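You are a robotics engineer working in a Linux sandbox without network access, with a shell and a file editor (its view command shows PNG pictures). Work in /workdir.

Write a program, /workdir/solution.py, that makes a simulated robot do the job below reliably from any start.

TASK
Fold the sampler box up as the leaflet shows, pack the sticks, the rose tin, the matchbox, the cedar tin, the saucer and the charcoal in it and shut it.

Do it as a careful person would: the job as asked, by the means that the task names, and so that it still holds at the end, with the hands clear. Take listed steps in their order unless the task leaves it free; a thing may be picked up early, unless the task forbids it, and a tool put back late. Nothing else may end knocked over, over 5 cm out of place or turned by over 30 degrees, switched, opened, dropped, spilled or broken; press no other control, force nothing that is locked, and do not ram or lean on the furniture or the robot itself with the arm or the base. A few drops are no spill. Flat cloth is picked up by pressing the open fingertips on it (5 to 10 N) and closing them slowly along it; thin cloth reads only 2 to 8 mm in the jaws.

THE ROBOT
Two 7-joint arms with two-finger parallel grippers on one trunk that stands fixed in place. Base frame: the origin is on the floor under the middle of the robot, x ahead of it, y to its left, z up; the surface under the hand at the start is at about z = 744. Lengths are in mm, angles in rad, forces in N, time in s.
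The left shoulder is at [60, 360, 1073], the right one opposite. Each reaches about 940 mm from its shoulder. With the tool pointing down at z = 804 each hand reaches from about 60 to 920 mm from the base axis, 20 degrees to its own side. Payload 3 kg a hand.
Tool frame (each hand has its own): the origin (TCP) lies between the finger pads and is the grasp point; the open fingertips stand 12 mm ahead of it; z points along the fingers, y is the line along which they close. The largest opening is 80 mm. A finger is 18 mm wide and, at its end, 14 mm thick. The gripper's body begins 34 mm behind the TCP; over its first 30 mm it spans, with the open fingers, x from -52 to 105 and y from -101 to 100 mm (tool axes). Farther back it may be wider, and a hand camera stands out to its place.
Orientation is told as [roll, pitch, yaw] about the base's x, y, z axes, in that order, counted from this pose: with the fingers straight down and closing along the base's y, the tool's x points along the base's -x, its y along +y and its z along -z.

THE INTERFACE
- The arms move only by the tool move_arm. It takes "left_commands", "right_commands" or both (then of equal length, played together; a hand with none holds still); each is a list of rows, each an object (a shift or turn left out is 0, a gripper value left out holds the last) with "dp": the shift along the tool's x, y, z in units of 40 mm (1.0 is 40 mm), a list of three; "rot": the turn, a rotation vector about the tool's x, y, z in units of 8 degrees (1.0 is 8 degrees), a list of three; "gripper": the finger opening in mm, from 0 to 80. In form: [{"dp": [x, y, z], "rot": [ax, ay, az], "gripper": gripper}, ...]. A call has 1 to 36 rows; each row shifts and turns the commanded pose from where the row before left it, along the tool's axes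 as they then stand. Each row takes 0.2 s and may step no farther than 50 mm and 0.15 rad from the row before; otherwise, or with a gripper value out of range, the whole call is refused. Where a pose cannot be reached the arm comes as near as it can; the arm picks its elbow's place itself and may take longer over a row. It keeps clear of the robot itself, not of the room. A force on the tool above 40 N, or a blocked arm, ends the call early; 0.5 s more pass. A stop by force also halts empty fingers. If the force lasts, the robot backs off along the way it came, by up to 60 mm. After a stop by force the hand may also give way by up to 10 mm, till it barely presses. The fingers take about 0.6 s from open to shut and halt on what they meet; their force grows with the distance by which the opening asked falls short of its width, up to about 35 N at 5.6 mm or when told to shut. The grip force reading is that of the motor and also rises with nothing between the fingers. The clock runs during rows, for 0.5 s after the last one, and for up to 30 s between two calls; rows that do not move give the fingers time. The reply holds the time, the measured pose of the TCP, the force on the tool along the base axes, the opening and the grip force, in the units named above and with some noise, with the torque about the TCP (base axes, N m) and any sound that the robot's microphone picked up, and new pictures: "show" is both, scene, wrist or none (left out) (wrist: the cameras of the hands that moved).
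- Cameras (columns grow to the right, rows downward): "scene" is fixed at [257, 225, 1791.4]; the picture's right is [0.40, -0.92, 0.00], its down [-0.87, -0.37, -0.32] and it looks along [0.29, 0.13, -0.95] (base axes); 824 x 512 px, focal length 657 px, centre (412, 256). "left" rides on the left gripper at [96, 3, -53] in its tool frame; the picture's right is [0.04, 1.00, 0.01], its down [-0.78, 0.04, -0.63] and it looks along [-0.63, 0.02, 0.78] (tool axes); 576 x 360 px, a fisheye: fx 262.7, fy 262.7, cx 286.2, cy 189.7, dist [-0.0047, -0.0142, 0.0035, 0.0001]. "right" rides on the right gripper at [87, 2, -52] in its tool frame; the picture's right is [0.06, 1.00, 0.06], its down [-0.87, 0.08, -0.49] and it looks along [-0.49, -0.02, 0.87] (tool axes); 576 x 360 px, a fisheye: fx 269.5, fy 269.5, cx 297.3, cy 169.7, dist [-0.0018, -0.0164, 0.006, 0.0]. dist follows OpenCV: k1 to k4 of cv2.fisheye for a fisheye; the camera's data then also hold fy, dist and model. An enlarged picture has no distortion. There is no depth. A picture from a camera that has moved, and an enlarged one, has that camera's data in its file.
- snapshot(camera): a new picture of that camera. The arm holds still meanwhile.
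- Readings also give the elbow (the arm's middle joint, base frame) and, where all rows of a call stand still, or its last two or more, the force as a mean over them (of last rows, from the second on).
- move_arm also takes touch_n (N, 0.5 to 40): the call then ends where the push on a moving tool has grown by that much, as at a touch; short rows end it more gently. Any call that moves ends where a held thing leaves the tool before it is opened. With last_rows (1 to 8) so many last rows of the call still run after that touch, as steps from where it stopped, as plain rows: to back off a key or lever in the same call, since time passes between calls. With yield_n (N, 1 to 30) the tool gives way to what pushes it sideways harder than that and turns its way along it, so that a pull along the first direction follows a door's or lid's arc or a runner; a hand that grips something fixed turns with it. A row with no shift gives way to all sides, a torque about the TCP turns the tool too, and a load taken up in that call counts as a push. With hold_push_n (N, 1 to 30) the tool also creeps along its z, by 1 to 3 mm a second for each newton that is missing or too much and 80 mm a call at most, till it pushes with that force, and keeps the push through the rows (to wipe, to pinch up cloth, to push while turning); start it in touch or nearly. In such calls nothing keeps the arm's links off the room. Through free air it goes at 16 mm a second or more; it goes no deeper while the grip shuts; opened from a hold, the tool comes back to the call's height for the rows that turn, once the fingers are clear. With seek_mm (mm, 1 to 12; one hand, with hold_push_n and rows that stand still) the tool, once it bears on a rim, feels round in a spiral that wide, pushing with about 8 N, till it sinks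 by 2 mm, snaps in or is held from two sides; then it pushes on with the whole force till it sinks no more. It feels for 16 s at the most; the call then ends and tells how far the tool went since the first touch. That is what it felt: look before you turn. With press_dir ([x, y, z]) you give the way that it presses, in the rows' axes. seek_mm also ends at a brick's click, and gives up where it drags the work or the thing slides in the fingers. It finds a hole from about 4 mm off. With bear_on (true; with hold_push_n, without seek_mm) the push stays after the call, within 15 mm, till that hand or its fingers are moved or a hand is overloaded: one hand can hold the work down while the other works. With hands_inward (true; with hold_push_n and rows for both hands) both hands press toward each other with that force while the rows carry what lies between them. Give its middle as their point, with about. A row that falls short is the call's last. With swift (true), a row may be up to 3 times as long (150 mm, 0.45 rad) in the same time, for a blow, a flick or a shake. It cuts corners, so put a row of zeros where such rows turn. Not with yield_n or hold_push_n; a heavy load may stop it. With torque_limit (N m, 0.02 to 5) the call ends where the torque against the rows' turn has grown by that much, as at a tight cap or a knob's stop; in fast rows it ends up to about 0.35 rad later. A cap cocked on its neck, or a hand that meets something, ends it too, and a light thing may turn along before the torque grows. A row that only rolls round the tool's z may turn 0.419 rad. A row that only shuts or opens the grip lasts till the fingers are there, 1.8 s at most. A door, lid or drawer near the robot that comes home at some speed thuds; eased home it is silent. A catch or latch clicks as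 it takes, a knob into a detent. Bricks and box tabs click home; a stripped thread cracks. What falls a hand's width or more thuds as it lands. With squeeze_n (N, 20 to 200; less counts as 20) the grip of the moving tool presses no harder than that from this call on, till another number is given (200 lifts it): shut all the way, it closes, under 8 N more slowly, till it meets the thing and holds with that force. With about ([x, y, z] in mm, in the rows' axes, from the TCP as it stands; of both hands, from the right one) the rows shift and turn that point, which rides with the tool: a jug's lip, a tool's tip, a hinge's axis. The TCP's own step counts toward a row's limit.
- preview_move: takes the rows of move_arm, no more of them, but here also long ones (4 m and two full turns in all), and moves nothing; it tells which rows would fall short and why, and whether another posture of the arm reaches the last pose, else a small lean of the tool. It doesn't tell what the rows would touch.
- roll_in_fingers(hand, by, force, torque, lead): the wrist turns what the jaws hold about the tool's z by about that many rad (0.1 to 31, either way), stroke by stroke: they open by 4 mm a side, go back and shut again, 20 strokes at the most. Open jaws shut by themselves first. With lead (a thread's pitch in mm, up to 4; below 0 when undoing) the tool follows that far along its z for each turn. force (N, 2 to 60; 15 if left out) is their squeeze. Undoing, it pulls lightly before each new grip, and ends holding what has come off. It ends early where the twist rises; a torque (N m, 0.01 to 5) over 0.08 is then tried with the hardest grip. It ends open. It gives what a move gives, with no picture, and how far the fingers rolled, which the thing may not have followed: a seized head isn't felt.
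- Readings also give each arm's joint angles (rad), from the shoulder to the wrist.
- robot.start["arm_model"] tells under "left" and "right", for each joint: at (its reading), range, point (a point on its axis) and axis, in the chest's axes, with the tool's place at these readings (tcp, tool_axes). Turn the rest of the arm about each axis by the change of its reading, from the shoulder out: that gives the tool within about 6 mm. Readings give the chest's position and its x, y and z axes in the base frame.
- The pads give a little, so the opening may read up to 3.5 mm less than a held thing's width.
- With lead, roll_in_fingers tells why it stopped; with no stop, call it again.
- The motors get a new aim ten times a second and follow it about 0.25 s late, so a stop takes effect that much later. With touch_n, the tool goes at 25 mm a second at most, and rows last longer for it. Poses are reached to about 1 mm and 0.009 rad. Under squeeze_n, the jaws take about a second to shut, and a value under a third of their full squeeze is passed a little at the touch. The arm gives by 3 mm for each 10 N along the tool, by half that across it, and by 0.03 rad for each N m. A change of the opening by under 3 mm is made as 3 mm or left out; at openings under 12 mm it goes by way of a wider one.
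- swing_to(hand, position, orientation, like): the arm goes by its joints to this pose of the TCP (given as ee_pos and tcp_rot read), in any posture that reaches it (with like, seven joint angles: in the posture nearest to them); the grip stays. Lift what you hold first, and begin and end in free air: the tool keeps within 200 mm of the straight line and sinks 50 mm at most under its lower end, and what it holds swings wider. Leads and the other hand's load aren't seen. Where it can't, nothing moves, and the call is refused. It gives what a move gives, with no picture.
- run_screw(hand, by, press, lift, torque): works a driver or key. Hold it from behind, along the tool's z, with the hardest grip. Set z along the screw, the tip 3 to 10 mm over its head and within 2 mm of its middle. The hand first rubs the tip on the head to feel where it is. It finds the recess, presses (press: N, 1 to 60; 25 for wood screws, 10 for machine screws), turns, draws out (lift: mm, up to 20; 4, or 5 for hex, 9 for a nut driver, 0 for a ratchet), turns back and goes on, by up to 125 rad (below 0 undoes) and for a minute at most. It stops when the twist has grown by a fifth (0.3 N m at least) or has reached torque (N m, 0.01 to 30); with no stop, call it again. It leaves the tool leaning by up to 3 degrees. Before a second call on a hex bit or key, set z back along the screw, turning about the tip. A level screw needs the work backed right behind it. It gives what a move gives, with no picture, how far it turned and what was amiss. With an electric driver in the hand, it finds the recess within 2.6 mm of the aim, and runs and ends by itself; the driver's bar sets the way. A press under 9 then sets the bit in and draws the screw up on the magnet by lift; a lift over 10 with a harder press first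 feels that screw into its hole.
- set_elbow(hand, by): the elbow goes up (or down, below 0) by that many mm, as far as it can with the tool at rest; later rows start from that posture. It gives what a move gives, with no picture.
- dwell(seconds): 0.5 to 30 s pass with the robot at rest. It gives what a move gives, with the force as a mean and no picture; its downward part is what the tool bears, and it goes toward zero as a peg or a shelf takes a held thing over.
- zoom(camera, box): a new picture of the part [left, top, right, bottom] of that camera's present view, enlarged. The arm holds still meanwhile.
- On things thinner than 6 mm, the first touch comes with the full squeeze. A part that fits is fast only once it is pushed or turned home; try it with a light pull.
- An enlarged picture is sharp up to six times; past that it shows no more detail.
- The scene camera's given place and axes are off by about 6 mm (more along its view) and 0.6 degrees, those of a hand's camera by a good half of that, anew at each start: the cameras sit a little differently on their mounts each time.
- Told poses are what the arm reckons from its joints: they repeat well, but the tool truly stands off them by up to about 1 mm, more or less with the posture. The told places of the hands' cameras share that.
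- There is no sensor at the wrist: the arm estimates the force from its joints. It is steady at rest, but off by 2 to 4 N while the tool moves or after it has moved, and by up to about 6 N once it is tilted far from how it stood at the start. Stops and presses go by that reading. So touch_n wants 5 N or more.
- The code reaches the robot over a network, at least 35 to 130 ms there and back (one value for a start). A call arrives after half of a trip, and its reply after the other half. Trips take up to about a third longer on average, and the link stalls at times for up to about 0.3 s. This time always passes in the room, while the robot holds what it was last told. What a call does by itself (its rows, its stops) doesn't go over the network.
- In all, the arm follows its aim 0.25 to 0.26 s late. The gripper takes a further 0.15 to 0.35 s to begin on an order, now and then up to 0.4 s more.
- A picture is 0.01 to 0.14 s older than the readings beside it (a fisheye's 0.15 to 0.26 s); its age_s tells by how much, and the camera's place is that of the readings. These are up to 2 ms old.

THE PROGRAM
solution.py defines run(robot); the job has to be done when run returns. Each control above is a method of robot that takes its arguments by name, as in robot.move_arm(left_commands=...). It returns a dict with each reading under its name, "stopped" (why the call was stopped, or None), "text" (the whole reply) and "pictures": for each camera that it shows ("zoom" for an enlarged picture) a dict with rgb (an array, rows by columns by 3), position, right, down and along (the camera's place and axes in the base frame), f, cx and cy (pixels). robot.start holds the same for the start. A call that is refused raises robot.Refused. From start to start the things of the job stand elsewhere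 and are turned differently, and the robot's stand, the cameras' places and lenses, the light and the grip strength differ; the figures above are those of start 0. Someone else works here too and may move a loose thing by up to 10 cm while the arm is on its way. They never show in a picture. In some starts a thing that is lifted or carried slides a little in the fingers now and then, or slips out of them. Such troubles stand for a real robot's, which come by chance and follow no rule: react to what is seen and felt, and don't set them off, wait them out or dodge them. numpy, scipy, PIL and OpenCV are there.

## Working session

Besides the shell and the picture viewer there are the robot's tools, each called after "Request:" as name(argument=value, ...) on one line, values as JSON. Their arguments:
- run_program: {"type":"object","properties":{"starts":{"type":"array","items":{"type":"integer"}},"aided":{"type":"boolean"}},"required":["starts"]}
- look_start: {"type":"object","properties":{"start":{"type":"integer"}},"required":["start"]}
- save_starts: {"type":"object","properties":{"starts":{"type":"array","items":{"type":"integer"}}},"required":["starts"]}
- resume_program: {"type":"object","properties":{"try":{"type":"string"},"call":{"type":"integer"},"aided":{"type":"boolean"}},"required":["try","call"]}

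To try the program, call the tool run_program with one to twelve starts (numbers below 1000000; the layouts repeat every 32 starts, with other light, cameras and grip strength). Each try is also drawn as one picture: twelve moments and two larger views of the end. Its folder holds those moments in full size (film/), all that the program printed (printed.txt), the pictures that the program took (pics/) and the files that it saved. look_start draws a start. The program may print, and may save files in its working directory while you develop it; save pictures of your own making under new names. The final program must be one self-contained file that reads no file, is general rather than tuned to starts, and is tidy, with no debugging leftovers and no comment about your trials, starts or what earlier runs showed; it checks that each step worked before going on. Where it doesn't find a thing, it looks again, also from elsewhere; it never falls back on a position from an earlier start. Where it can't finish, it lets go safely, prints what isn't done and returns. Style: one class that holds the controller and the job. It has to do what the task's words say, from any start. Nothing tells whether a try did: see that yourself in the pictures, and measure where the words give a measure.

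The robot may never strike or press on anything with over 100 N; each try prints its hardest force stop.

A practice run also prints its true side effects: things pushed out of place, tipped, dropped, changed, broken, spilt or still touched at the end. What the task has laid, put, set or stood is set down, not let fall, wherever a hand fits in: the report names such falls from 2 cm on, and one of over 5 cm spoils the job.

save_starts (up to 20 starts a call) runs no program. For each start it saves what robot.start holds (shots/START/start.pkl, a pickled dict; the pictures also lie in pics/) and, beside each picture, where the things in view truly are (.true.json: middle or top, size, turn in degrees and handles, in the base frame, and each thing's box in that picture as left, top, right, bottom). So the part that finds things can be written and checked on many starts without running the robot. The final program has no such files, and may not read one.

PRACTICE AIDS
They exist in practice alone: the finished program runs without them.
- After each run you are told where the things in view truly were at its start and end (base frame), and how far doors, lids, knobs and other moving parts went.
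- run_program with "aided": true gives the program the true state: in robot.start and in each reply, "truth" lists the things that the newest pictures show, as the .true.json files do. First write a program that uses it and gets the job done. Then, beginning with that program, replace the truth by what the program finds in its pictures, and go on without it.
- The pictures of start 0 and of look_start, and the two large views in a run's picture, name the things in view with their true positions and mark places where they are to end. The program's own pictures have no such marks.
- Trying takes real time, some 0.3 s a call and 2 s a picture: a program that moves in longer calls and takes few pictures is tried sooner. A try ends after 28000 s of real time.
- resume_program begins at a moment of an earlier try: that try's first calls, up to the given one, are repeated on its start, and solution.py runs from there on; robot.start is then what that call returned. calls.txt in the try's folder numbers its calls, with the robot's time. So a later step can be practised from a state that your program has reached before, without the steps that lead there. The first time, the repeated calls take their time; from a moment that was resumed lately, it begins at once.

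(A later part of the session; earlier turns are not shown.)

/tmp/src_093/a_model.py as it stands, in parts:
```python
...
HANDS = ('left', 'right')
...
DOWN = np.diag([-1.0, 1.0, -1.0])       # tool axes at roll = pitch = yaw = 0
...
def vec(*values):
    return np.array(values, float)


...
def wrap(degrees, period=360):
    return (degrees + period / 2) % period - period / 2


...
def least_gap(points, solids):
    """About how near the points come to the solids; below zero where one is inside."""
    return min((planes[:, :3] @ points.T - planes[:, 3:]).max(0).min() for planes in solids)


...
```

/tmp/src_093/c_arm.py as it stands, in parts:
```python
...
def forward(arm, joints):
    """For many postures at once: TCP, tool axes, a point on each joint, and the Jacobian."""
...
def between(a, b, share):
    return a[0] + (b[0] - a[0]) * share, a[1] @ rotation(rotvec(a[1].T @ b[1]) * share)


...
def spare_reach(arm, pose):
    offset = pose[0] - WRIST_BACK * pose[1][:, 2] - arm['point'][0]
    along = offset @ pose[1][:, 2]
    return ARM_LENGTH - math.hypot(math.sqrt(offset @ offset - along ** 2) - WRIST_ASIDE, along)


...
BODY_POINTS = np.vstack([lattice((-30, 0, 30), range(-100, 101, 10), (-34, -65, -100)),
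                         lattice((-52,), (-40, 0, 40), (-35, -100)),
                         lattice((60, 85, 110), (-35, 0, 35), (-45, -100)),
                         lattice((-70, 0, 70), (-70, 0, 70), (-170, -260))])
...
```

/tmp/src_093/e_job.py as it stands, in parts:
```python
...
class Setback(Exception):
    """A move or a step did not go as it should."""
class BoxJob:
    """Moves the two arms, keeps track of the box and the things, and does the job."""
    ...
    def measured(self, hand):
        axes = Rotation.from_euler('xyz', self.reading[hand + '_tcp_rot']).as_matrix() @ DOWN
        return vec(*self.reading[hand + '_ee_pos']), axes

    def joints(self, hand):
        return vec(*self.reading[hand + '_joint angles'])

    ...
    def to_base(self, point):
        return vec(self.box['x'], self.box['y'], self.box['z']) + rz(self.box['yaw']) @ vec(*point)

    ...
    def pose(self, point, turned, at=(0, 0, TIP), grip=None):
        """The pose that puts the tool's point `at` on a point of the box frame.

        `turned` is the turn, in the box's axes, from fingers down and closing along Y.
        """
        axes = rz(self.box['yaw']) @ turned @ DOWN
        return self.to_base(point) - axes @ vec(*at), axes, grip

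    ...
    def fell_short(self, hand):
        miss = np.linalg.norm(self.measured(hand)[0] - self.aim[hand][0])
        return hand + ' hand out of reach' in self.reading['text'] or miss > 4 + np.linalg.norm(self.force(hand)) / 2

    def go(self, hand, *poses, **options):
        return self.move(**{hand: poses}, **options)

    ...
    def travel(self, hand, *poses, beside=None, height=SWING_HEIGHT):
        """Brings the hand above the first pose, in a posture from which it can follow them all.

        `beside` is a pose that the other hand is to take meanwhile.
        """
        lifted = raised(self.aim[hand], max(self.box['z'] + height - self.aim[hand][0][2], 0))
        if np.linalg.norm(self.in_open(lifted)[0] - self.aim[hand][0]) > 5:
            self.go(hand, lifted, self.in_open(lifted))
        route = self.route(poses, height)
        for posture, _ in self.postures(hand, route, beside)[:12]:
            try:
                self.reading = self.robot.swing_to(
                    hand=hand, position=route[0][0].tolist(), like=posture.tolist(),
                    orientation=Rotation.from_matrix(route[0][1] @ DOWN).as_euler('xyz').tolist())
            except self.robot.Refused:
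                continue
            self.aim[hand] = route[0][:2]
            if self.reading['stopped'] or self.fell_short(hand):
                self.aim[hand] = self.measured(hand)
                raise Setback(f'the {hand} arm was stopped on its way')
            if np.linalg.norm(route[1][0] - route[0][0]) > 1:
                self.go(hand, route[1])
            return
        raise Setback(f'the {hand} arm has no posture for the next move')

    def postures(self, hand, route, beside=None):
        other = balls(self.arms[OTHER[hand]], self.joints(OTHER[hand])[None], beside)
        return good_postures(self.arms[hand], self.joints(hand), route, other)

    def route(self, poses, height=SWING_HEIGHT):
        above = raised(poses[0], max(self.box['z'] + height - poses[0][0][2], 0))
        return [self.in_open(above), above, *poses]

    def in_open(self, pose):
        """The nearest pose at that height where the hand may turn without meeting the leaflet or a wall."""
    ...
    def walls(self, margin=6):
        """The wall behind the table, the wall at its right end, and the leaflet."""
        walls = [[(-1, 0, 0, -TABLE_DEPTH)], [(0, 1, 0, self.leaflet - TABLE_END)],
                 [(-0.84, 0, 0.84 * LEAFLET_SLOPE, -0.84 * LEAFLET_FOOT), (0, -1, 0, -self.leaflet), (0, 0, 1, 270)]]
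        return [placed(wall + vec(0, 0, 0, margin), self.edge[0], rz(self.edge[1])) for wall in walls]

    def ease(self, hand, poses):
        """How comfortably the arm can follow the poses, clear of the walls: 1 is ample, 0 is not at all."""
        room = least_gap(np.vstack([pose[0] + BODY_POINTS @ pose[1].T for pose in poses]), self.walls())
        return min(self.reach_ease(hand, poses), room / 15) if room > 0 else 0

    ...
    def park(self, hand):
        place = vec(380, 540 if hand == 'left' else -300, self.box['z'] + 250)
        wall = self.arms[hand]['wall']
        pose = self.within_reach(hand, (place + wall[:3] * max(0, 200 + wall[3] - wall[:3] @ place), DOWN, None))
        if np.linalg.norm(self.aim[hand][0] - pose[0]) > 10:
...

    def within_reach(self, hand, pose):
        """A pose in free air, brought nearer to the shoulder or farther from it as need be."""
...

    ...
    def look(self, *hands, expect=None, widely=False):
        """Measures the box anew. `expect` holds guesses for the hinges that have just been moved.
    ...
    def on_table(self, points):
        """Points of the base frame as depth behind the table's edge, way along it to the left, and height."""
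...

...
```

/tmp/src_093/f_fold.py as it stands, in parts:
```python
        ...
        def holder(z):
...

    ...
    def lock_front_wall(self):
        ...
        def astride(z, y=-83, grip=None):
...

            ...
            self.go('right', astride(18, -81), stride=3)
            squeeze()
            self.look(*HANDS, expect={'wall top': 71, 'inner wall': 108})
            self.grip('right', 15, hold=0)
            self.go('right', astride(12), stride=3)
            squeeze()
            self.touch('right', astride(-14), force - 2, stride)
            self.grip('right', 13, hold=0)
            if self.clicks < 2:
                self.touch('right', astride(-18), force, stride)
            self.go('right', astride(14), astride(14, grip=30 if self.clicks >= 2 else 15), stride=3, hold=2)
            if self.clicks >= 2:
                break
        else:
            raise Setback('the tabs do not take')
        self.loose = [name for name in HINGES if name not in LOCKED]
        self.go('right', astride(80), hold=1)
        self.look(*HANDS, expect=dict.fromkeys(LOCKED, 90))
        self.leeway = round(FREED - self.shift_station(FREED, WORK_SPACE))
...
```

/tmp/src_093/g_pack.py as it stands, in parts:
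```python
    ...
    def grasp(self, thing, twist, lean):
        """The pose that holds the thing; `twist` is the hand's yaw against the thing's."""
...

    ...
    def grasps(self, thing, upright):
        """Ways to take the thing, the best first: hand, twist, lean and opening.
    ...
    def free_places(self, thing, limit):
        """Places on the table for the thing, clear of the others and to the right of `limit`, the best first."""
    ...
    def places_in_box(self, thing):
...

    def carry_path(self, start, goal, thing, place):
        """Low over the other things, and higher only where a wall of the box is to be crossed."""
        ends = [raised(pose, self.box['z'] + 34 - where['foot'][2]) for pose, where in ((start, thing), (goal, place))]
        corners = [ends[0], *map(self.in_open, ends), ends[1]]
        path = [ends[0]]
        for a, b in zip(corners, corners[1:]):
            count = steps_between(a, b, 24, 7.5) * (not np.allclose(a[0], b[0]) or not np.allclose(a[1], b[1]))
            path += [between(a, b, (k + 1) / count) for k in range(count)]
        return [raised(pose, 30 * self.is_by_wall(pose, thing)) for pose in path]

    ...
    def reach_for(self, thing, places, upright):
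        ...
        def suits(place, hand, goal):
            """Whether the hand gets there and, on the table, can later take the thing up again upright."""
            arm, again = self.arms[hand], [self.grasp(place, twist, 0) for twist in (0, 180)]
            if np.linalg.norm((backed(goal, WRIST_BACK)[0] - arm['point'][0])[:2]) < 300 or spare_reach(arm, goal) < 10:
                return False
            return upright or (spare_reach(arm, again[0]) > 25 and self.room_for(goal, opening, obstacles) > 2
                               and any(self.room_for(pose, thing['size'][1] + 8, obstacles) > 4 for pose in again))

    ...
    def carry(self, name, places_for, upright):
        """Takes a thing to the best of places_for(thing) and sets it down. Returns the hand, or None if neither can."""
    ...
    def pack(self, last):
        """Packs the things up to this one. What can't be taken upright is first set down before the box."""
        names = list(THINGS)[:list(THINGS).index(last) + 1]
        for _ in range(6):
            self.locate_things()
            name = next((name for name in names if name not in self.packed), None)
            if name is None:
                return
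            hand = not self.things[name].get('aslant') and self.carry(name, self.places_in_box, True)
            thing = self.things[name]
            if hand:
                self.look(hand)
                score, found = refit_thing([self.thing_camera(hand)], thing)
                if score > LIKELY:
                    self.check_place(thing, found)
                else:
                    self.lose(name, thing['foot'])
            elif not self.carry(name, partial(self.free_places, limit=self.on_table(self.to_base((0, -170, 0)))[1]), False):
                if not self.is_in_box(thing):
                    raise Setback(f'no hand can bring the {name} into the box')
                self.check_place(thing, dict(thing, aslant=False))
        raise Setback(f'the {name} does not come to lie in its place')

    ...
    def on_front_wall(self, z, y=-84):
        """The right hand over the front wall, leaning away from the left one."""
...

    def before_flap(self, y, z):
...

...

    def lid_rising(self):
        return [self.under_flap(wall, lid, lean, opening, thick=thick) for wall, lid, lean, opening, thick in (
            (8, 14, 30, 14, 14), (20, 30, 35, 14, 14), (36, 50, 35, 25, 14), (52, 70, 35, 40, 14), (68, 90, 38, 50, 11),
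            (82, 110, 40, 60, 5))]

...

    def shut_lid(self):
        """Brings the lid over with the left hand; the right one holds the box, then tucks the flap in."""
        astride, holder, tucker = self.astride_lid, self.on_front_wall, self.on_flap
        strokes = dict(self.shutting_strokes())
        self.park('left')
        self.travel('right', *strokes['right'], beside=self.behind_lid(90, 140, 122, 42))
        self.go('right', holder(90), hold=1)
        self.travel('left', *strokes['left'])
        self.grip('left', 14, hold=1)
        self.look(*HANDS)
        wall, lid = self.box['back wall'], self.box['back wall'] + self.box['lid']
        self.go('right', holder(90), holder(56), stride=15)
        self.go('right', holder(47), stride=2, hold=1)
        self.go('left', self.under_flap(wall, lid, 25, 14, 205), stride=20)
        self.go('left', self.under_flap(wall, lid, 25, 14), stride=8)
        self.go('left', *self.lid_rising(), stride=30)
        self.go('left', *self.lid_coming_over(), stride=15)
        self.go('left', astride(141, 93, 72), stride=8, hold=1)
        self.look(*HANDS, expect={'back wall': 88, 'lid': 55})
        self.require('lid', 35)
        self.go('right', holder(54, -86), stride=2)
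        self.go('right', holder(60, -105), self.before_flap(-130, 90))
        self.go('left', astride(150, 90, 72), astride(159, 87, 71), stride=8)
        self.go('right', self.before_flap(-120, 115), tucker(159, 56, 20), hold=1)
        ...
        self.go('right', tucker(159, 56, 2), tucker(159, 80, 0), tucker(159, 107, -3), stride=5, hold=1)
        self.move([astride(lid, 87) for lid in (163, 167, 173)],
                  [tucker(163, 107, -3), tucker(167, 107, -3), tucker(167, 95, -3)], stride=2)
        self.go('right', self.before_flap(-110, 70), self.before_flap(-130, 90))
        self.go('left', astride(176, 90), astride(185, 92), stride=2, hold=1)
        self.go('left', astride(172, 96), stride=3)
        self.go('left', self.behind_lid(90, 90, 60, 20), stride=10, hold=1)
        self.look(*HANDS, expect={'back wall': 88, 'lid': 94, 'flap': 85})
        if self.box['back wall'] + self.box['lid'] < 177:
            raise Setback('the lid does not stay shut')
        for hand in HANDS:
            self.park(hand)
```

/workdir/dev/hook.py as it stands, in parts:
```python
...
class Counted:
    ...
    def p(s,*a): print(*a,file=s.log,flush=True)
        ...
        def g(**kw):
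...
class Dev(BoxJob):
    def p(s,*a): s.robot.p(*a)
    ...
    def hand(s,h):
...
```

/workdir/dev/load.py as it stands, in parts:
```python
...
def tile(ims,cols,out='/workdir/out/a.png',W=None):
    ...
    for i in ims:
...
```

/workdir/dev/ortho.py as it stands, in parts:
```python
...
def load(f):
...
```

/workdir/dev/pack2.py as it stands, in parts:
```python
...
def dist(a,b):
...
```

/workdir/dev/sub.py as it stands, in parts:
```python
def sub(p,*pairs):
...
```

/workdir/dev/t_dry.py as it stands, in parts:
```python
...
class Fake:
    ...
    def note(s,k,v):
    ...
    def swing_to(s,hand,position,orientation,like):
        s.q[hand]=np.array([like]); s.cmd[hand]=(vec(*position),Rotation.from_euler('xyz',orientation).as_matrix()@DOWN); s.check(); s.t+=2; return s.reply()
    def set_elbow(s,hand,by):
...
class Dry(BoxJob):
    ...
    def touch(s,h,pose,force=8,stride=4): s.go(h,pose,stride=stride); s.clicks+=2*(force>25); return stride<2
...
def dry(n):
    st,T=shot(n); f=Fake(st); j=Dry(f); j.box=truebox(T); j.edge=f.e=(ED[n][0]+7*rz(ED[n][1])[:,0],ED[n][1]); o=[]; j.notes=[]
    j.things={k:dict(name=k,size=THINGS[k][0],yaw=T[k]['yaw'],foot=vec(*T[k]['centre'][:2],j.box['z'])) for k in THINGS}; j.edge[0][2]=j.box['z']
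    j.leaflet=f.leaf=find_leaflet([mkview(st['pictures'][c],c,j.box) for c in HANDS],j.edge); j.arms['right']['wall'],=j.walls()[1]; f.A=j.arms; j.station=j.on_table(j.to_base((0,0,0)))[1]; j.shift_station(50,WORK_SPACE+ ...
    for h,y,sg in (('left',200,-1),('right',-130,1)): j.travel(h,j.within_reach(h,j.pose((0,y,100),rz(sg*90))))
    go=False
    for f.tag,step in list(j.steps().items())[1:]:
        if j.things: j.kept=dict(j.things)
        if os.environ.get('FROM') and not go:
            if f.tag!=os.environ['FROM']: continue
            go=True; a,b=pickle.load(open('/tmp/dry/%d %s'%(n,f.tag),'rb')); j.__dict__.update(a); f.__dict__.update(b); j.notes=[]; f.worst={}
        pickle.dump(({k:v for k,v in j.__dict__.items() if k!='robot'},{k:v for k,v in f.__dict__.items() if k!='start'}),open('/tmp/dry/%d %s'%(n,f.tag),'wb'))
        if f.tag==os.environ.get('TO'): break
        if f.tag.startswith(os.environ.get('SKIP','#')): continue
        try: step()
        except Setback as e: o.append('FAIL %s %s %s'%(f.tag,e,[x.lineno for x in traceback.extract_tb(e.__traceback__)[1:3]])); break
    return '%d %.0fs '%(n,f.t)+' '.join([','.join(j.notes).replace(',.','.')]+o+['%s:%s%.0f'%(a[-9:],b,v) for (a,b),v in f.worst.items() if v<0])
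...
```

```bash
cd /workdir; for D in runs/093* runs/090*; do echo $D $(grep 'shut_lid:2[69]' $D/log.txt | head -2 | cut -c 24-60) $(grep 'L .*stand_up' $D/log.txt | grep -o 'Wg=[0-9()]*\|flap=[0-9()]*'); done; grep 'L .*shut_lid\|L .*setback\|L .*review' runs/093_start227/log.txt | cut -c1-150 | tail -14; grep '  P #' runs/093_start227/log.txt; dev/py <<'E'
from load import *
ims=[cv2.imread('/workdir/runs/093_start227/fit%03d.jpg'%k)[:,:,::-1] for k in (494,509,517,530)]
tile(ims,1)
E
```

```text
runs/093_start224 Wg=95 Wg=94 flap=55
runs/093_start225 l[16 54 41] F[1 4 6] w80.0 r[0 -80 62 l[15 54 35] F[-1 0 11] w80.0 c213 Wg=94 Wg=94 flap=54
runs/093_start227 l[16 55 41] F[-0 2 5] w79.9 r[0 -79 6 l[16 55 44] F[-7 2 29] w79.9 c167 Wg=94 Wg=95 flap=53
runs/093_start228 l[15 54 41] F[1 6 4] w80.0 r[-0 -80 6 l[15 55 34] F[2 0 9] w80.0 c216 Wg=95 Wg=95 flap=53
runs/093_start230 l[16 54 41] F[1 2 5] w79.9 r[-0 -79 6 l[15 54 35] F[-3 -0 9] w79.9 c213 Wg=95 Wg=93 flap=53
runs/093_start232 l[16 54 42] F[-2 4 2] w79.9 r[0 -80 6 l[15 54 35] F[-3 1 8] w79.9 c166 Wg=94 Wg=95 flap=54
runs/093_start237 l[16 54 40] F[2 6 7] w80.0 r[0 -79 62 l[15 54 34] F[-1 1 11] w80.0 c152 Wg=95 Wg=95 flap=54
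runs/093_start238 l[16 54 41] F[-4 8 4] w79.9 r[-0 -80 l[16 55 35] F[-2 3 8] w79.9 c213 Wg=94 Wg=95 flap=55
runs/093_start240 l[15 54 41] F[-0 5 4] w79.9 r[-0 -79 l[15 54 35] F[-0 -1 8] w79.9 c214 Wg=95 Wg=95 flap=55
runs/093_start245 l[16 55 41] F[1 7 3] w80.0 r[0 -80 61 l[15 54 35] F[-0 2 8] w80.0 c210 Wg=93 Wg=94 flap=55
runs/093_start246 l[15 54 41] F[1 5 6] w79.8 r[0 -80 61 l[15 54 35] F[1 -1 13] w80.0 c222 Wg=96 Wg=92 flap=53
runs/093_start253 l[15 54 42] F[0 5 5] w80.0 r[1 -80 61 l[15 54 34] F[-1 -1 8] w80.0 c211 Wg=94 Wg=95 flap=55
runs/090_start19 l[16 55 41] F[1 4 2] w79.9 r[0 -80 61 l[15 55 35] F[-2 -0 8] w79.9 c212 Wg=94 Wg=95 flap=56
runs/090_start20 l[16 55 41] F[-2 5 4] w79.9 r[0 -80 6 l[15 54 35] F[-1 1 9] w79.9 c148 Wg=95 Wg=95 flap=57
runs/090_start21 l[15 55 40] F[2 5 6] w80.0 r[0 -80 62 l[14 53 34] F[-2 -2 10] w80.0 c211 Wg=94 Wg=95 flap=55
runs/090_start23 l[16 54 41] F[3 4 6] w79.9 r[-0 -80 6 l[15 54 34] F[1 1 10] w79.9 c214 Wg=95 Wg=95 flap=56
runs/090_start24 l[16 54 41] F[-1 5 4] w80.1 r[-0 -80 l[16 55 34] F[-1 1 8] w80.1 c147 Wg=95 Wg=94 flap=56
runs/090_start25 l[16 54 41] F[-1 3 6] w79.9 r[1 -80 6 l[15 54 35] F[-3 -3 11] w79.9 c139 Wg=95 Wg=95 flap=54
runs/090_start26 l[16 54 41] F[3 3 4] w80.0 r[0 -79 62 l[16 55 34] F[1 -1 10] w80.0 c141 Wg=95 Wg=94 flap=56
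runs/090_start27 l[15 55 41] F[-1 5 4] w80.0 r[0 -80 6 l[15 54 34] F[-2 1 9] w80.0 c211 Wg=93 Wg=95 flap=55
runs/090_start28 l[16 55 41] F[-1 4 4] w80.0 r[-0 -80 l[15 54 34] F[-5 1 9] w80.0 c150 Wg=95 Wg=95 flap=57
runs/090_start29 l[16 55 41] F[1 4 3] w79.8 r[0 -80 61 l[16 55 34] F[-3 1 11] w80.2 c213 Wg=91 Wg=94 flap=54
runs/090_start30 l[16 55 41] F[3 6 5] w80.1 r[0 -80 61 l[15 54 34] F[-1 3 10] w80.1 c212 Wg=95 Wg=94 flap=56
runs/090_start31 l[17 55 41] F[-1 3 4] w79.9 r[0 -81 6 l[16 54 35] F[-3 1 10] w79.9 c156 Wg=95 Wg=95 flap=56
  L #530 review:7 0.89 mv[-0 -0 0] err[-0.4 0.3 -0.3] y-0.3 flap=88(91) FWg=91
  L #537 shut_lid:9 0.91 mv[1 0 0] err[-1.0 0.0 -0.3] y-0.4
  L #543 setback  err[2.9 -5.5 -0.3] y-0.4 lid=86(95) flap=88(85)
  L #553 review:7 0.81 mv[3 -5 -0] err[-0.2 -0.1 -0.3] y-0.2 lid=89(95) NBE=84? NWg=92 FBE=84?
  L #560 shut_lid:9 0.80 mv[-0 0 -0] err[-0.1 -0.3 -0.3] y0.2 BW=91(88) lid=91(95)
  L #566 setback  err[6.0 -75.3 -0.3] y0.2
  L #576 review:7 0.67 mv[6 -76 0] err[0.1 0.4 -0.3] y0.1 BW=89 lid=85(95) flap=66(83) NWg=75(93) FWg=89?
  L #581 review:7 0.81 mv[-0 0 -0] lid=90(95) flap=72(83)
  L #588 shut_lid:9 0.79 mv[1 -0 -0] err[-0.2 0.3 -0.3] y0.3 BW=92(88)
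  L #594 setback  err[6.5 -77.6 -0.3] y-0.7 BW=92(90) lid=91
  L #604 review:7 0.84 mv[6 -77 -1] err[0.1 -0.8 -0.3] y0.3 BW=89 lid=96 flap=70(84) NBE=94? NWg=71? FWg=66(91)
  L #609 review:7 0.79 mv[1 -0 0] lid=89(95) flap=74(84)
  L #616 shut_lid:9 0.75 mv[-0 -0 -0] err[-0.6 -0.7 -0.3] y0.3
  L #622 setback  err[8.3 -88.5 -0.3] y-0.7 WT=90(94)
  P #314 [1.0 -0.3] sti[-0.7 0.1 -0.8]y-1
  P #337 [-0.7 -1.3] ros[0.1 0.7 -0.8]
  P #360 [2.5 -2.7] mat[-0.1 0.9 -0.8]y-1
  P #402 [-1.3 -0.1] ced[0.3 -0.2 -0.8]
  P #444 [-0.4 -0.2] sau[-0.6 -0.3 0.2]
  P #486 [-0.3 -0.1] sti[-1.6 0.7 -0.8]y-1 ros[-0.5 1.5 -0.8] mat[-0.8 1.9 -0.8]y-0 ced[-0.3 0.4 -0.8] sau[-1.7 -0.7 0.2] cha[-0.6 0.5 -0.8]y1
```

View /workdir/out/a.png

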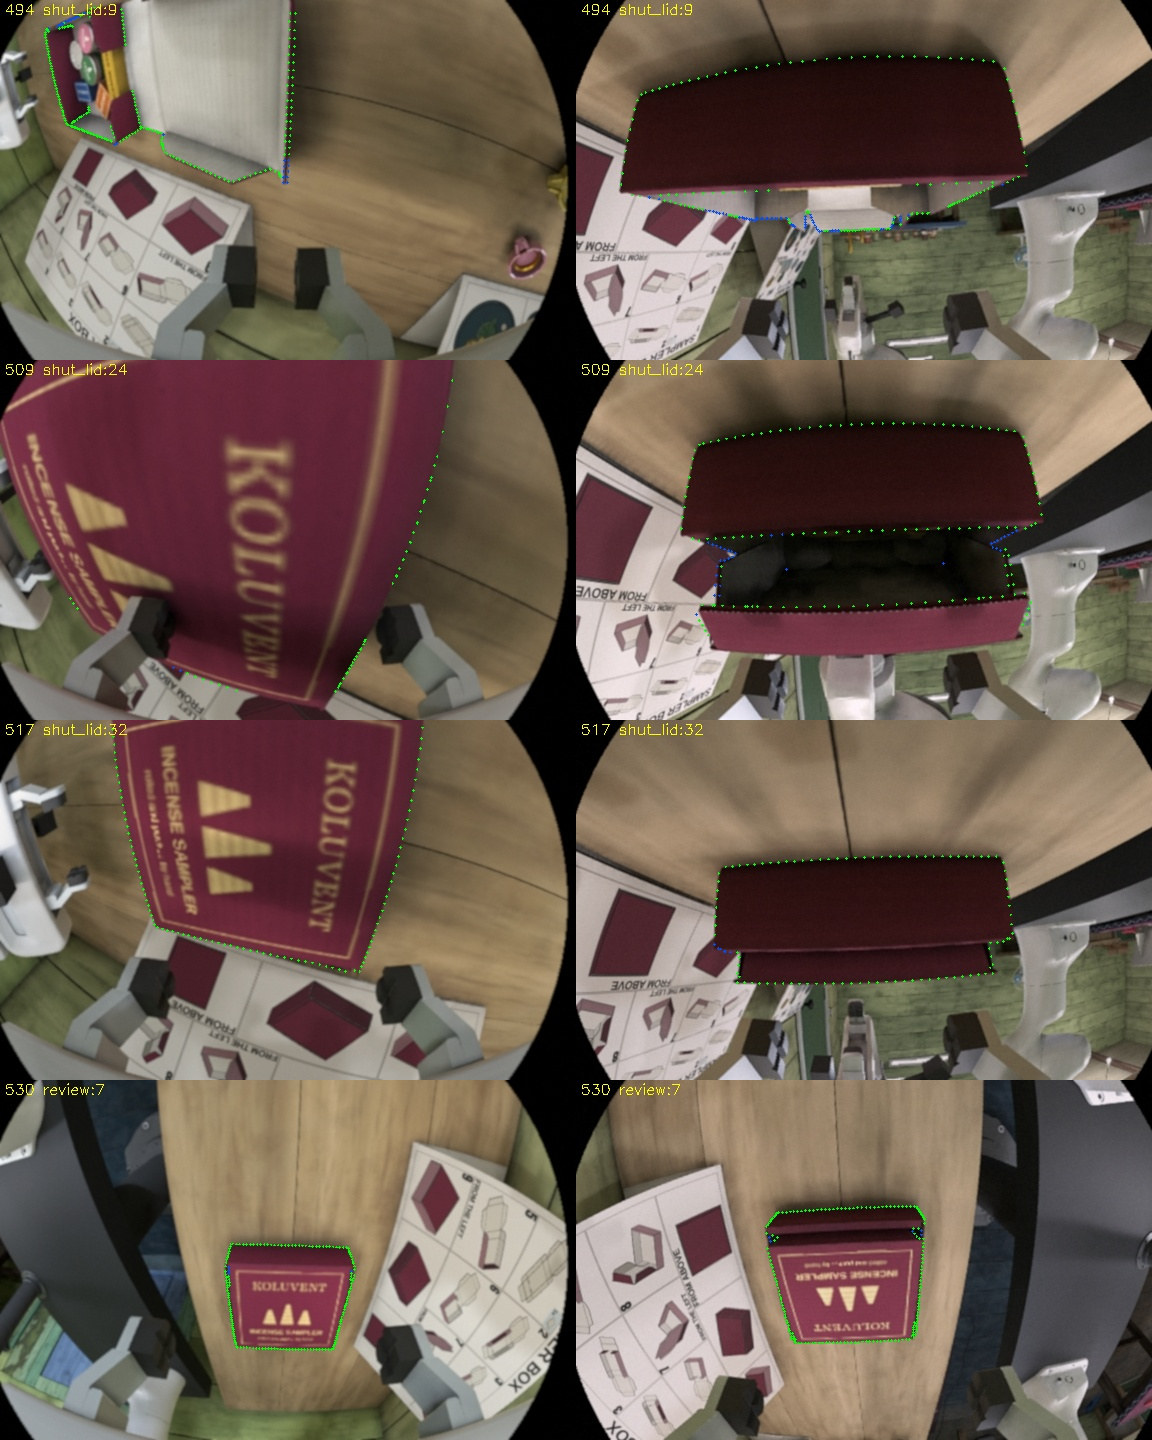

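```bash
cd /workdir; grep -B5 -A2 'passed its limit at 67' runs/093_start246/log.txt | cut -c1-170; echo; grep -B9 -A1 'SETBACK stopped' runs/093_start230/log.txt | cut -c1-170; echo; for s in 237 253 232; do sed -n '/== lock/,/== fold_back/p' runs/093_start$s/log.txt | tail -14 | head -11| cut -c1-120; echo; done; grep '  F #\|  A #\|  S #' runs/093_start224/log.txt | cut -c1-200
```

```text
  L #421 pack:11 0.84 mv[-0 1 -0] err[-0.7 0.0 -0.8] y0.1
  P #422 [0.2 -0.6] ros[0.7 0.0 -1.3]
== pack_matchbox MARK 423 959s
    m #424 park:5 r[-53 8 148] F[-0 -0 1] w51.1 c193
    m #425 travel r[-385 -267 239] F[1 0 1] w51.1 [0.5 -0.4 0.0 2.7 0.0 0.8 0.5] [25 -378 1397]
  ! #426 ['stopped (left hand): the force on the tool passed its limit at 67 N (the readings are from after the stop); the commanded pose is now the measured one']
!! SETBACK the left arm was stopped on its way [('pack', 1901), ('carry', 1824), ('reach_for', 1814), ('travel', 1074)]
  L #429 setback  err[-0.7 0.0 -0.8] y0.1

    m #234 stand_up:29 l[46 229 16] F[8 2 12] w36.3 r[0 -84 23] F[-3 -4 14] w9.5 c257
    m #235 stand_up:31 l[41 227 7] F[-1 -0 7] w36.5 r[0 -84 23] F[-2 -3 13] w9.5 c233
    m #236 stand_up:32 l[41 227 6] F[-2 2 16] w36.3 r[0 -84 23] F[-2 -3 13] w9.5 c216
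    m #237 stand_up:33 l[54 228 120] F[-0 1 1] w36.5 r[0 -83 23] F[-2 -3 16] w9.5 c224
  L #238 stand_up:36 0.93 mv[-1 -0 0] err[-0.2 0.3 0.1] y-0.3 FWg=95
== fold_near_wing MARK 239 651s
    m #240 shift_tray:7 r[0 -84 25] F[-0 -0 -2] w9.5 c224
    m #241 shift_tray:10 l[34 228 120] F[0 1 0] w36.5 r[-0 -84 26] F[-1 -0 -2] w9.5 c227
    m #242 shift_tray:11 r[-0 -84 23] F[-1 -0 -2] w9.5 c229
!! SETBACK stopped in row 3 (right hand): the force on the tool passed its limit at 40 N (the readings are from after the stop); the commanded pose is now the me [('stand
  L #245 setback  err[-0.4 -1.3 0.1] y-0.1

    m #162 squeeze:2 r[0 -81 19] F[1 -2 2] w12.0 c197
    m #163 squeeze:4 r[0 -81 18] F[0 -0 0] w20.6 c197
    m #164 squeeze:2 r[0 -81 18] F[1 1 -0] w9.3 c196
  L #166 lock_front_wal:18 0.74 mv[5 2 -0] err[-0.2 0.5 0.3] y0.6 WT=71 IW=109 NS=88
    m #167 lock_front_wal:19 r[-4 -83 18] F[1 0 -0] w15.3 c196
    m #168 lock_front_wal:20 r[0 -84 12] F[1 0 1] w15.3 c194
    m #169 squeeze:2 r[-0 -84 12] F[1 -0 1] w9.4 c194
  ! #170 ['heard: click, click']
    m #170 lock_front_wal:22 r[2 -83 6] F[1 -0 -1] w9.4 c195
    m #171 lock_front_wal:23 r[1 -83 6] F[1 -0 -0] w13.3 c195
    m #172 lock_front_wal:26 r[1 -84 13] F[0 -0 -0] w30.4 c194

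    m #195 squeeze:2 r[1 -80 20] F[1 -1 1] w12.2 c231
    m #196 squeeze:4 r[1 -81 20] F[1 -0 0] w20.0 c230
    m #197 squeeze:2 r[1 -81 20] F[1 -1 0] w9.3 c230
  L #199 lock_front_wal:18 0.65 mv[3 2 -0] err[0.6 0.1 0.8] y0.0 WT=71 IW=107
    m #200 lock_front_wal:19 r[-2 -83 20] F[1 -1 0] w15.4 c230
    m #201 lock_front_wal:20 r[0 -83 11] F[0 -1 1] w15.4 c229
    m #202 squeeze:2 r[0 -83 11] F[0 -1 1] w9.3 c229
  ! #203 ['heard: click, click']
    m #203 lock_front_wal:22 r[1 -83 7] F[1 0 2] w9.3 c228
    m #204 lock_front_wal:23 r[1 -83 7] F[0 0 1] w13.3 c228
    m #205 lock_front_wal:26 r[1 -83 13] F[-0 0 2] w30.2 c230

    m #182 squeeze:4 r[1 -81 20] F[2 -1 -1] w21.1 c192
    m #183 squeeze:2 r[1 -81 21] F[1 -1 -0] w10.0 c192
  L #185 lock_front_wal:18 0.85 mv[4 1 -0] err[0.2 0.5 0.3] y-0.2 FW=90 WT=71 IW=105(108) NS=87
    m #186 lock_front_wal:19 r[-3 -82 21] F[2 -1 -1] w14.8 c192
    m #187 lock_front_wal:20 r[0 -83 12] F[1 -1 -1] w14.8 c188
    m #188 squeeze:2 r[-0 -83 12] F[1 -1 -1] w9.2 c188
    m #189 lock_front_wal:22 r[0 -83 11] F[1 -1 0] w9.2 c188
    m #190 lock_front_wal:23 r[0 -83 12] F[2 -1 -1] w13.3 c188
  ! #191 ['heard: click, click']
    m #191 lock_front_wal:25 r[1 -82 6] F[-1 -0 3] w13.3 c190
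    m #192 lock_front_wal:26 r[-0 -84 14] F[1 0 -2] w30.3 c188

  S #42 sti[1.4 0.5 -0.4]y-0 ros[-0.5 0.1 -0.4] mat[1.0 2.0 -0.4]y0 ced[-0.5 1.0 -0.4] sau[-0.2 2.8 -0.4] cha[-0.2 0.4 -0.4]y0
  A #45 r ros[0.4 1.1 -0.4] mv1
  A #64 r sau[0.3 -0.0 -0.4] mv3
  S #341 sti[1.7 0.5 -0.4]y-0 ros[-0.5 -0.1 -0.4] mat[1.4 2.5 -0.4]y1 ced[-0.1 1.3 -0.4] sau[0.5 1.9 -0.4] cha[0.1 0.4 -0.4]y-0
  A #344 r sti[0.3 0.2 -0.4]y-0 mv1
  A #364 r sti[0.8 -0.1 -0.4]y0 mv1
  A #384 r sti[1.4 -0.8 -0.4]y-1 mv1
  A #404 r sti[0.6 -0.2 -0.4]y0 mv1
  A #424 r sti[1.0 -0.5 -0.4]y0 mv1
  A #444 r sti[1.2 0.3 -0.4]y0 mv0
  F #470 sticks 24s sti[-0.1 0.6 -1.3]y0 [-15 -421 1] [115 26 20] None
```

```bash
cd /workdir; dev/py <<'E'
from sub import *
sub('dev/t_dry.py','''        s.q[hand]=np.array([like]); s.cmd''','''        Q=s.q[hand]+np.linspace(0,1,21)[:,None]*(like-s.q[hand]); P,R=forward(s.A[hand],Q)[:2]; pts=(P[:,None]+np.vstack([BODY_POINTS,[(0,54,12),(0,-54,12)]])@R.transpose(0,2,1)).reshape(-1,3)
        if hasattr(s,'W'): s.note('SWING'+hand[0],least_gap(pts,s.W)-10); s.note('SINK'+hand[0],pts[:,2].min()-s.e[0][2]-75)
        s.q[hand]=np.array([like]); s.cmd''',"f.A=j.arms;","f.A=j.arms; f.W=j.walls(0);")
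sub('src/f_fold.py','''            if self.clicks < 2:
                self.touch('right', astride(-18), force, stride)
''','''            self.touch('right', astride(-18), force if self.clicks < 2 else 22, stride)
''')
E
cd dev; OMP_NUM_THREADS=1 python t_dry.py | cut -d' ' -f1,4-; dev/py 2>/dev/null; cd ..; dev/py <<'E'
from load import *
d=pickle.load(open('/workdir/runs/093_start224/astray470.pkl','rb'))
j=BoxJob.__new__(BoxJob); j.__dict__.update(d['job']); t=j.things['sticks']
for k,x in j.things.items(): print(k,(j.on_table(x['foot'])-(0,j.leaflet,0)).round(),round(wrap(x['yaw']-j.edge[1],180)))
print(j.grasps(t,True)); g=j.grasps(t,False); print(len(g),g[:10]); P=j.free_places(t,j.on_table(j.to_base((0,-170,0)))[1]); print(len(P))
print([(h,[round(spare_reach(j.arms[h],j.grasp(t,tw,0))) for tw in (0,)],[round(spare_reach(j.arms[h],j.grasp(p,0,0))) for p in j.places_in_box(t)]) for h in HANDS])
print([((j.on_table(p['foot'])-(0,j.leaflet,0)).round()[:2].tolist(),[round(spare_reach(j.arms[h],j.grasp(p,0,0))) for h in HANDS]) for p in P[:5]])
E
sed -n '/== pack_sticks/,$p' runs/093_start224/log.txt | grep 'take:7\|set_down:7' | cut -c1-100
```

```text
0 near wing:SINKl-2  the flap:jumpl-7  the flap:SINKl-57
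1
2  far side:elbow-1
3 near side:platr-6 ront ears:limr-1 ront ears:SINKr-28 ront wall:SINKr-3
4
5  rose tin:limr-7
6
7  far side:elbow-1
8
9
10 ront ears:limr-4 ront wall:SINKr-16 near wing:SINKl-231
11  rose tin:limr-1
12 near side:clear-2
13
14  far side:elbow-1
15
16 back ears:liml-2
17  far side:elbow-1
18 near wing:SINKl-8
19 ront wall:SINKr-4
20 ear space:elbow-1 near wing:selfl-2
21  far side:elbow-1
22 :wall-8 ear space:SINKl-19 near side:SINKl-16 near wing:clear-7 near wing:SINKl-210  the flap:liml-10  matchbox:SWINGl-26
23  far side:elbow-2
24 ear space:elbow-1 near side:leafr-5
25 ront ears:elbow-1
26 he sticks:limr-0
27  far side:elbow-1
28 back ears:liml-0
29
30  far side:elbow-1 ront ears:elbow-1 near wing:selfl-3
31
rose tin [  65. -148.    0.] -71
matchbox [ 258. -232.    0.] -30
cedar tin [351. -75.   0.] -64
saucer [  65. -241.    0.] 47
charcoal [ 143. -186.    0.] 87
sticks [ 104. -350.    1.] -4
[]
0 []
156
[('left', [-34], [353, 353]), ('right', [39], [-9, -9])]
[([185.0, -114.0], [130, -21]), ([200.0, -114.0], [121, -35]), ([155.0, -309.0], [-19, -2]), ([170.0, -114.0], [139, -6]), ([140.0, -324.0], [-25, 9])]
    m #347 take:7 r[60 -165 8] F[-1 -1 1] w25.0 c310
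    m #356 set_down:7 r[9 -365 8] F[1 -2 -0] w25.0 c339
    m #367 take:7 r[3 -365 4] F[-1 0 -1] w25.0 c356
    m #376 set_down:7 r[4 -365 5] F[-1 0 2] w25.0 c357
    m #387 take:7 r[5 -364 5] F[-1 1 1] w25.0 c322
    m #396 set_down:7 r[6 -366 5] F[-0 -1 2] w25.0 c323
    m #407 take:7 r[5 -364 4] F[-0 -0 1] w25.0 c357
    m #416 set_down:7 r[5 -365 4] F[-1 -1 1] w25.0 c358
    m #427 take:7 r[6 -365 5] F[-0 0 1] w25.0 c323
    m #436 set_down:7 r[5 -365 5] F[0 -0 1] w25.0 c322
    m #447 take:7 r[4 -365 4] F[-1 -0 2] w0.0 c361
    m #448 take:7 r[4 -365 4] F[-1 -0 2] w49.9 c361
```

```bash
cd /workdir; dev/py <<'E'
from sub import *
s=open('/workdir/src/e_job.py').read()
i=s.index("        route = self.route(poses, height)\n        for posture"); k=s.index("    def postures(self")
s=s[:i]+'''        route = self.route(poses, height)
        position, axes = between(self.aim[hand], route[0], 0.5)
        detour = self.within_reach(hand, (vec(380, position[1], self.box['z'] + 280), axes, None))
        if not self.swing(hand, route, beside) and not (self.swing(hand, [detour]) and self.swing(hand, route, beside)):
            raise Setback(f'the {hand} arm has no posture for the next move')
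        if np.linalg.norm(route[1][0] - route[0][0]) > 1:
            self.go(hand, route[1])

    def swing(self, hand, route, beside=None):
        """Swings the arm to the route's first pose; tells whether there was a way to it, clear of the walls."""
        for posture, _ in self.postures(hand, route, beside)[:12]:
            passed = forward(self.arms[hand], np.linspace(self.joints(hand), posture, 16)[2:])
            if self.leaflet is not None and self.wall_gap(zip(*passed[:2])) < 0:
                continue
            with suppress(self.robot.Refused):
                self.reading = self.robot.swing_to(
                    hand=hand, position=route[0][0].tolist(), like=posture.tolist(),
                    orientation=Rotation.from_matrix(route[0][1] @ DOWN).as_euler('xyz').tolist())
                self.aim[hand] = route[0][:2]
                if self.reading['stopped'] or self.fell_short(hand):
                    self.aim[hand] = self.measured(hand)
                    raise Setback(f'the {hand} arm was stopped on its way')
                return True
        return False

'''+s[k:]
open('/workdir/src/e_job.py','w').write(s)
sub('src/e_job.py','''    def ease(self, hand, poses):''','''    def wall_gap(self, poses):
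        return least_gap(np.vstack([pose[0] + BODY_POINTS @ pose[1].T for pose in poses]), self.walls())

    def ease(self, hand, poses):''','''        room = least_gap(np.vstack([pose[0] + BODY_POINTS @ pose[1].T for pose in poses]), self.walls())
        return min(''','''        room = self.wall_gap(poses)
        return min(''')
sub('src/g_pack.py','''    def carry_path(self''','''    def places_on_the_way(self, thing):
        """Places before the box from which one hand, upright, reaches the thing's place in the box."""
        def reaches(arm, place, spare):
            return spare_reach(arm, self.grasp(place, 0, 0)) > spare

        arms = [arm for arm in self.arms.values() if reaches(arm, self.places_in_box(thing)[0], 10)]
        return [place for place in self.free_places(thing, self.on_table(self.to_base((0, -170, 0)))[1])
                if math.dist(place['foot'], thing['foot']) > 25 and any(reaches(arm, place, 25) for arm in arms)]

    def carry_path(self''',
'''            return upright or (spare_reach(arm, again[0]) > 25 and self.room_for''','''            return upright or (max(spare_reach(arm, again[0]) for arm in self.arms.values()) > 25 and self.room_for''',
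'''self.carry(name, partial(self.free_places, limit=self.on_table(self.to_base((0, -170, 0)))[1]), False)''','''self.carry(name, self.places_on_the_way, False)''',
'''    def shut_lid(self):
        """Brings''','''    def lid_angle(self):
        return self.box['back wall'] + self.box['lid']

    def shut_lid(self):
        if self.lid_angle() < 155:
            self.bring_lid_over()
        else:
            self.park('left')
            self.travel('right', self.before_flap(-130, 120), self.on_front_wall(47, -55))
            self.press_lid()
        if self.lid_angle() < 179:
            self.press_lid()
        if self.lid_angle() < 177:
            raise Setback('the lid does not stay shut')
        for hand in HANDS:
            self.park(hand)

    def press_lid(self):
        """Presses the lid home by its front, where the flap sticks on its way down."""
        self.go('right', self.on_front_wall(115, -55))
        self.touch('right', self.on_front_wall(40, -55), 20, 2)
        self.go('right', self.on_front_wall(90, -55), self.before_flap(-130, 90), hold=2)
        self.look('right', expect={'back wall': 88, 'lid': 94, 'flap': 85})

    def bring_lid_over(self):
        """Brings''',
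"wall, lid = self.box['back wall'], self.box['back wall'] + self.box['lid']\n        self.go('right', holder(90), holder(56)","wall, lid = self.box['back wall'], self.lid_angle()\n        self.go('right', holder(90), holder(56)",
"self.go('left', *self.lid_rising(), stride=30)","self.go('left', *self.lid_rising(min(lid, 100)), stride=30)",
"def lid_rising(self):","def lid_rising(self, beyond=0):",
"(82, 110, 40, 60, 5))]","(82, 110, 40, 60, 5)) if lid > beyond]",
'''        if self.box['back wall'] + self.box['lid'] < 177:
            raise Setback('the lid does not stay shut')
        for hand in HANDS:
            self.park(hand)
''','')
E
tail -4 src/g_pack.py; MF=2 dev/build 093_start227 487; cd dev;  FROM='pack the sticks' OMP_NUM_THREADS=1 python t_dry.py 0 22 3 4
```

```text
        self.go('left', astride(176, 90), astride(185, 92), stride=2, hold=1)
        self.go('left', astride(172, 96), stride=3)
        self.go('left', self.behind_lid(90, 90, 60, 20), stride=10, hold=1)
        self.look(*HANDS, expect={'back wall': 88, 'lid': 94, 'flap': 85})
0 631s Lst,Lst,ro,Lma,Lma,Lce,sa,Lch
22 625s Lst,Lro,ro,Lma,Lma,Lce,Lsa,Lch,Lch
3 598s st,ro,ma,ce,ce,sa,sa,ch,ch
4 609s st,ro,ro,ma,ce,ce,sa,ch
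```

Request:
resume_program(try="093_start227", call=487, aided=true)

```text
start 227: the program ran to its end; ended at 873 s after 90 calls; force stops 0; side effects: none; picture: runs/094_start227/film.png
truly, at the start (base frame, mm): sampler box middle [411.0, 17.0, 733.0], turned -2.0 degrees; sticks middle [441.0, -325.0, 741.0], turned -124.0 degrees; sampler box inside top [411.0, 19.0, 734.0], turned -2.0 degrees; rose tin middle [621.0, -443.0, 742.0], turned -10.0 degrees; matchbox middle [635.0, -351.0, 739.0], turned 47.0 degrees; cedar tin middle [318.0, -318.0, 742.0], turned 91.0 degrees; saucer middle [295.0, -252.0, 740.0], turned 175.0 degrees; charcoal middle [549.0, -322.0, 741.0], turned -64.0 degrees; box leaflet middle [688.0, -54.0, 864.0], turned -98.0 degrees; sampler box right side middle [522.0, 13.0, 733.0], turned to 0.0 degrees (shut 90.0, open 0.0); sampler box right back ear middle [526.0, 123.0, 733.0], turned to 0.0 degrees (shut 90.0, open 0.0); sampler box right front ear middle [518.0, -100.0, 733.0], turned to -0.0 degrees (shut 90.0, open 0.0); sampler box back wall middle [415.0, 128.0, 733.0], turned to -0.0 degrees (shut 90.0, open 0.0); sampler box front wall middle [407.0, -94.0, 733.0], turned to -0.0 degrees (shut 90.0, open 0.0); sampler box wall top middle [406.0, -122.0, 733.0], turned to -0.0 degrees (shut 90.0, open 0.0); sampler box right lid wing middle [520.0, 233.0, 733.0], turned to 0.0 degrees (shut 90.0, open 0.0)
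truly, at the end (base frame, mm): sampler box middle [436.0, -66.0, 733.0], turned -9.0 degrees; sampler box inside top [436.0, -64.0, 734.0], turned -9.0 degrees; sampler box wall top middle [423.0, -148.0, 782.0], turned to 88.8 degrees (shut 90.0, open 0.0); sampler box front wall middle [423.0, -152.0, 758.0], turned to 89.4 degrees (shut 90.0, open 0.0); sampler box lid middle [437.0, -59.0, 779.0], turned to 94.7 degrees (shut 90.0, open 0.0); sampler box right side middle [521.0, -79.0, 758.0], turned to 89.6 degrees (shut 90.0, open 0.0); sampler box left side middle [350.0, -53.0, 758.0], turned to 89.6 degrees (shut 90.0, open 0.0); green leaf bowl middle [426.0, 500.0, 746.0], turned -118.0 degrees; sampler box back wall middle [449.0, 21.0, 758.0], turned to 87.6 degrees (shut 90.0, open 0.0); sampler box left back ear middle [390.0, 26.0, 758.0], turned to 89.4 degrees (shut 90.0, open 0.0); yellow leaf bowl middle [518.0, 487.0, 746.0], turned -83.0 degrees; box leaflet middle [688.0, -54.0, 864.0], turned -98.0 degrees; blue pond dish middle [578.0, 650.0, 746.0], turned -98.0 degrees; pink leaf bowl middle [602.0, 475.0, 746.0], turned -133.0 degrees; brown smoke-fall cone middle [458.0, 764.0, 752.0], turned 82.0 degrees; short brass stem middle [523.0, 825.0, 754.0], turned 82.0 degrees
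truly, parts that move: sampler box right side turns from 90 (shut) to 0 (open) degrees: 0 at the start, 0 to 134.7 on the way, 89.6 at the end; sampler box right back ear turns from 90 (shut) to 0 (open) degrees: 0 at the start, -0.5 to 90.3 on the way, 89.5 at the end; sampler box right front ear turns from 90 (shut) to 0 (open) degrees: -0 at the start, -0.5 to 91.5 on the way, 89.6 at the end; sampler box back wall turns from 90 (shut) to 0 (open) degrees: -0 at the start, -2.4 to 90.5 on the way, 87.6 at the end; sampler box front wall turns from 90 (shut) to 0 (open) degrees: -0 at the start, -0 to 90.6 on the way, 89.4 at the end; sampler box wall top turns from 90 (shut) to 0 (open) degrees: -0 at the start, -0 to 98.8 on the way, 88.8 at the end; sampler box right lid wing turns from 90 (shut) to 0 (open) degrees: 0 at the start, 0 to 172 on the way, 91.6 at the end; sampler box lid turns from 90 (shut) to 0 (open) degrees: 0 at the start, 0 to 94.8 on the way, 94.7 at the end
shut the lid the lid does not stay shut
shut the lid the lid does not stay shut
shut the lid the lid does not stay shut
```

```bash
cd /workdir; grep -v 'travel\|let_go\|m .*review' runs/094_start227/log.txt | sed -n '18,52p' | cut -c1-150; ls runs/094_start227/fit*
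```

```text
  L #509 bring_lid_over:24 0.64 mv[0 -1 -0] err[0.5 0.4 -0.3] y0.5 lid=70 NBE=92 FWg=94
    m #510 bring_lid_over:25 r[0 -73 83] F[1 -5 2] w59.9 c139
    m #511 bring_lid_over:26 l[16 56 41] F[0 2 6] w79.9 r[-0 -79 61] F[1 -0 1] w59.9 c135
    m #512 bring_lid_over:28 r[1 -136 82] F[2 2 -0] w59.9 c184
    m #513 bring_lid_over:29 l[16 55 44] F[-8 3 30] w79.9 c169
    m #514 bring_lid_over:30 l[15 58 53] F[1 0 0] w79.6 c157
    m #515 bring_lid_over:31 l[15 52 123] F[-1 -2 -3] w79.9 c168
  L #517 bring_lid_over:32 0.94 mv[0 0 -0] err[0.1 -0.9 -0.3] y-0.3 BW=88 lid=85 flap=85(91)
    m #518 press_lid:2 r[-25 -49 121] F[1 1 -0] w59.9 c81
    m #520 press_lid:3 r[-24 -49 52] F[1 -1 24] w59.9 c84
    m #521 press_lid:4 r[-0 -136 83] F[2 1 0] w59.9 c168
  L #522 press_lid:5 0.40 mv[-0 -0 0] err[0.3 -0.7 -0.3] y-0.5 BW=79(88) lid=85(95) flap=84
!! SETBACK the lid does not stay shut [('shut_lid', 1988)]
  L #525 setback  err[0.3 -0.7 -0.3] y-0.5 NWg=94
  L #535 review:7 0.74 mv[0 -1 -0] err[-0.2 -0.2 -0.3] y-0.4 BW=89 flap=80(85)
    m #538 press_lid:2 r[-25 -48 121] F[2 1 0] w59.9 c591
    m #540 press_lid:3 r[-24 -49 52] F[1 0 25] w59.9 c612
    m #541 press_lid:4 r[-0 -136 83] F[1 2 0] w59.9 c693
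  L #542 press_lid:5 0.39 mv[-0 1 0] err[0.3 -1.1 -0.3] y-0.5 BW=72(88) flap=85?
    m #543 press_lid:2 r[-25 -49 122] F[1 1 -0] w59.9 c589
    m #545 press_lid:3 r[-24 -49 52] F[2 -0 24] w59.9 c610
    m #546 press_lid:4 r[-1 -136 83] F[2 1 0] w59.9 c691
  L #547 press_lid:5 0.57 mv[0 0 -0] err[0.3 -1.1 -0.3] y-0.5 BW=77(88) lid=89(95)
!! SETBACK the lid does not stay shut [('shut_lid', 1988)]
  L #550 setback  err[0.3 -1.1 -0.3] y-0.5
  L #559 review:7 0.80 mv[0 -1 -0] err[0.0 -0.3 -0.3] y-0.4 BW=87
    m #562 press_lid:2 r[-25 -49 122] F[2 1 -0] w60.1 c598
    m #564 press_lid:3 r[-24 -50 52] F[1 1 23] w60.1 c612
    m #565 press_lid:4 r[0 -136 83] F[1 2 0] w60.1 c693
  L #566 press_lid:5 0.43 mv[-0 1 0] err[0.2 -1.0 -0.3] y-0.5 BW=79(88) lid=86(95)
    m #567 press_lid:2 r[-25 -49 121] F[2 1 -1] w60.1 c597
    m #569 press_lid:3 r[-24 -49 52] F[0 0 24] w60.1 c611
    m #570 press_lid:4 r[0 -136 83] F[1 1 -0] w60.1 c692
  L #571 press_lid:5 0.38 mv[-0 -1 0] err[0.6 -0.4 -0.3] y-0.6 BW=72(88)
!! SETBACK the lid does not stay shut [('shut_lid', 1988)]
runs/094_start227/fit494.jpg
runs/094_start227/fit503.jpg
runs/094_start227/fit509.jpg
runs/094_start227/fit517.jpg
runs/094_start227/fit522.jpg
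runs/094_start227/fit525.jpg
runs/094_start227/fit535.jpg
runs/094_start227/fit542.jpg
runs/094_start227/fit547.jpg
runs/094_start227/fit550.jpg
runs/094_start227/fit559.jpg
runs/094_start227/fit566.jpg
runs/094_start227/fit571.jpg
runs/094_start227/fit574.jpg
runs/094_start227/fit577.jpg
```

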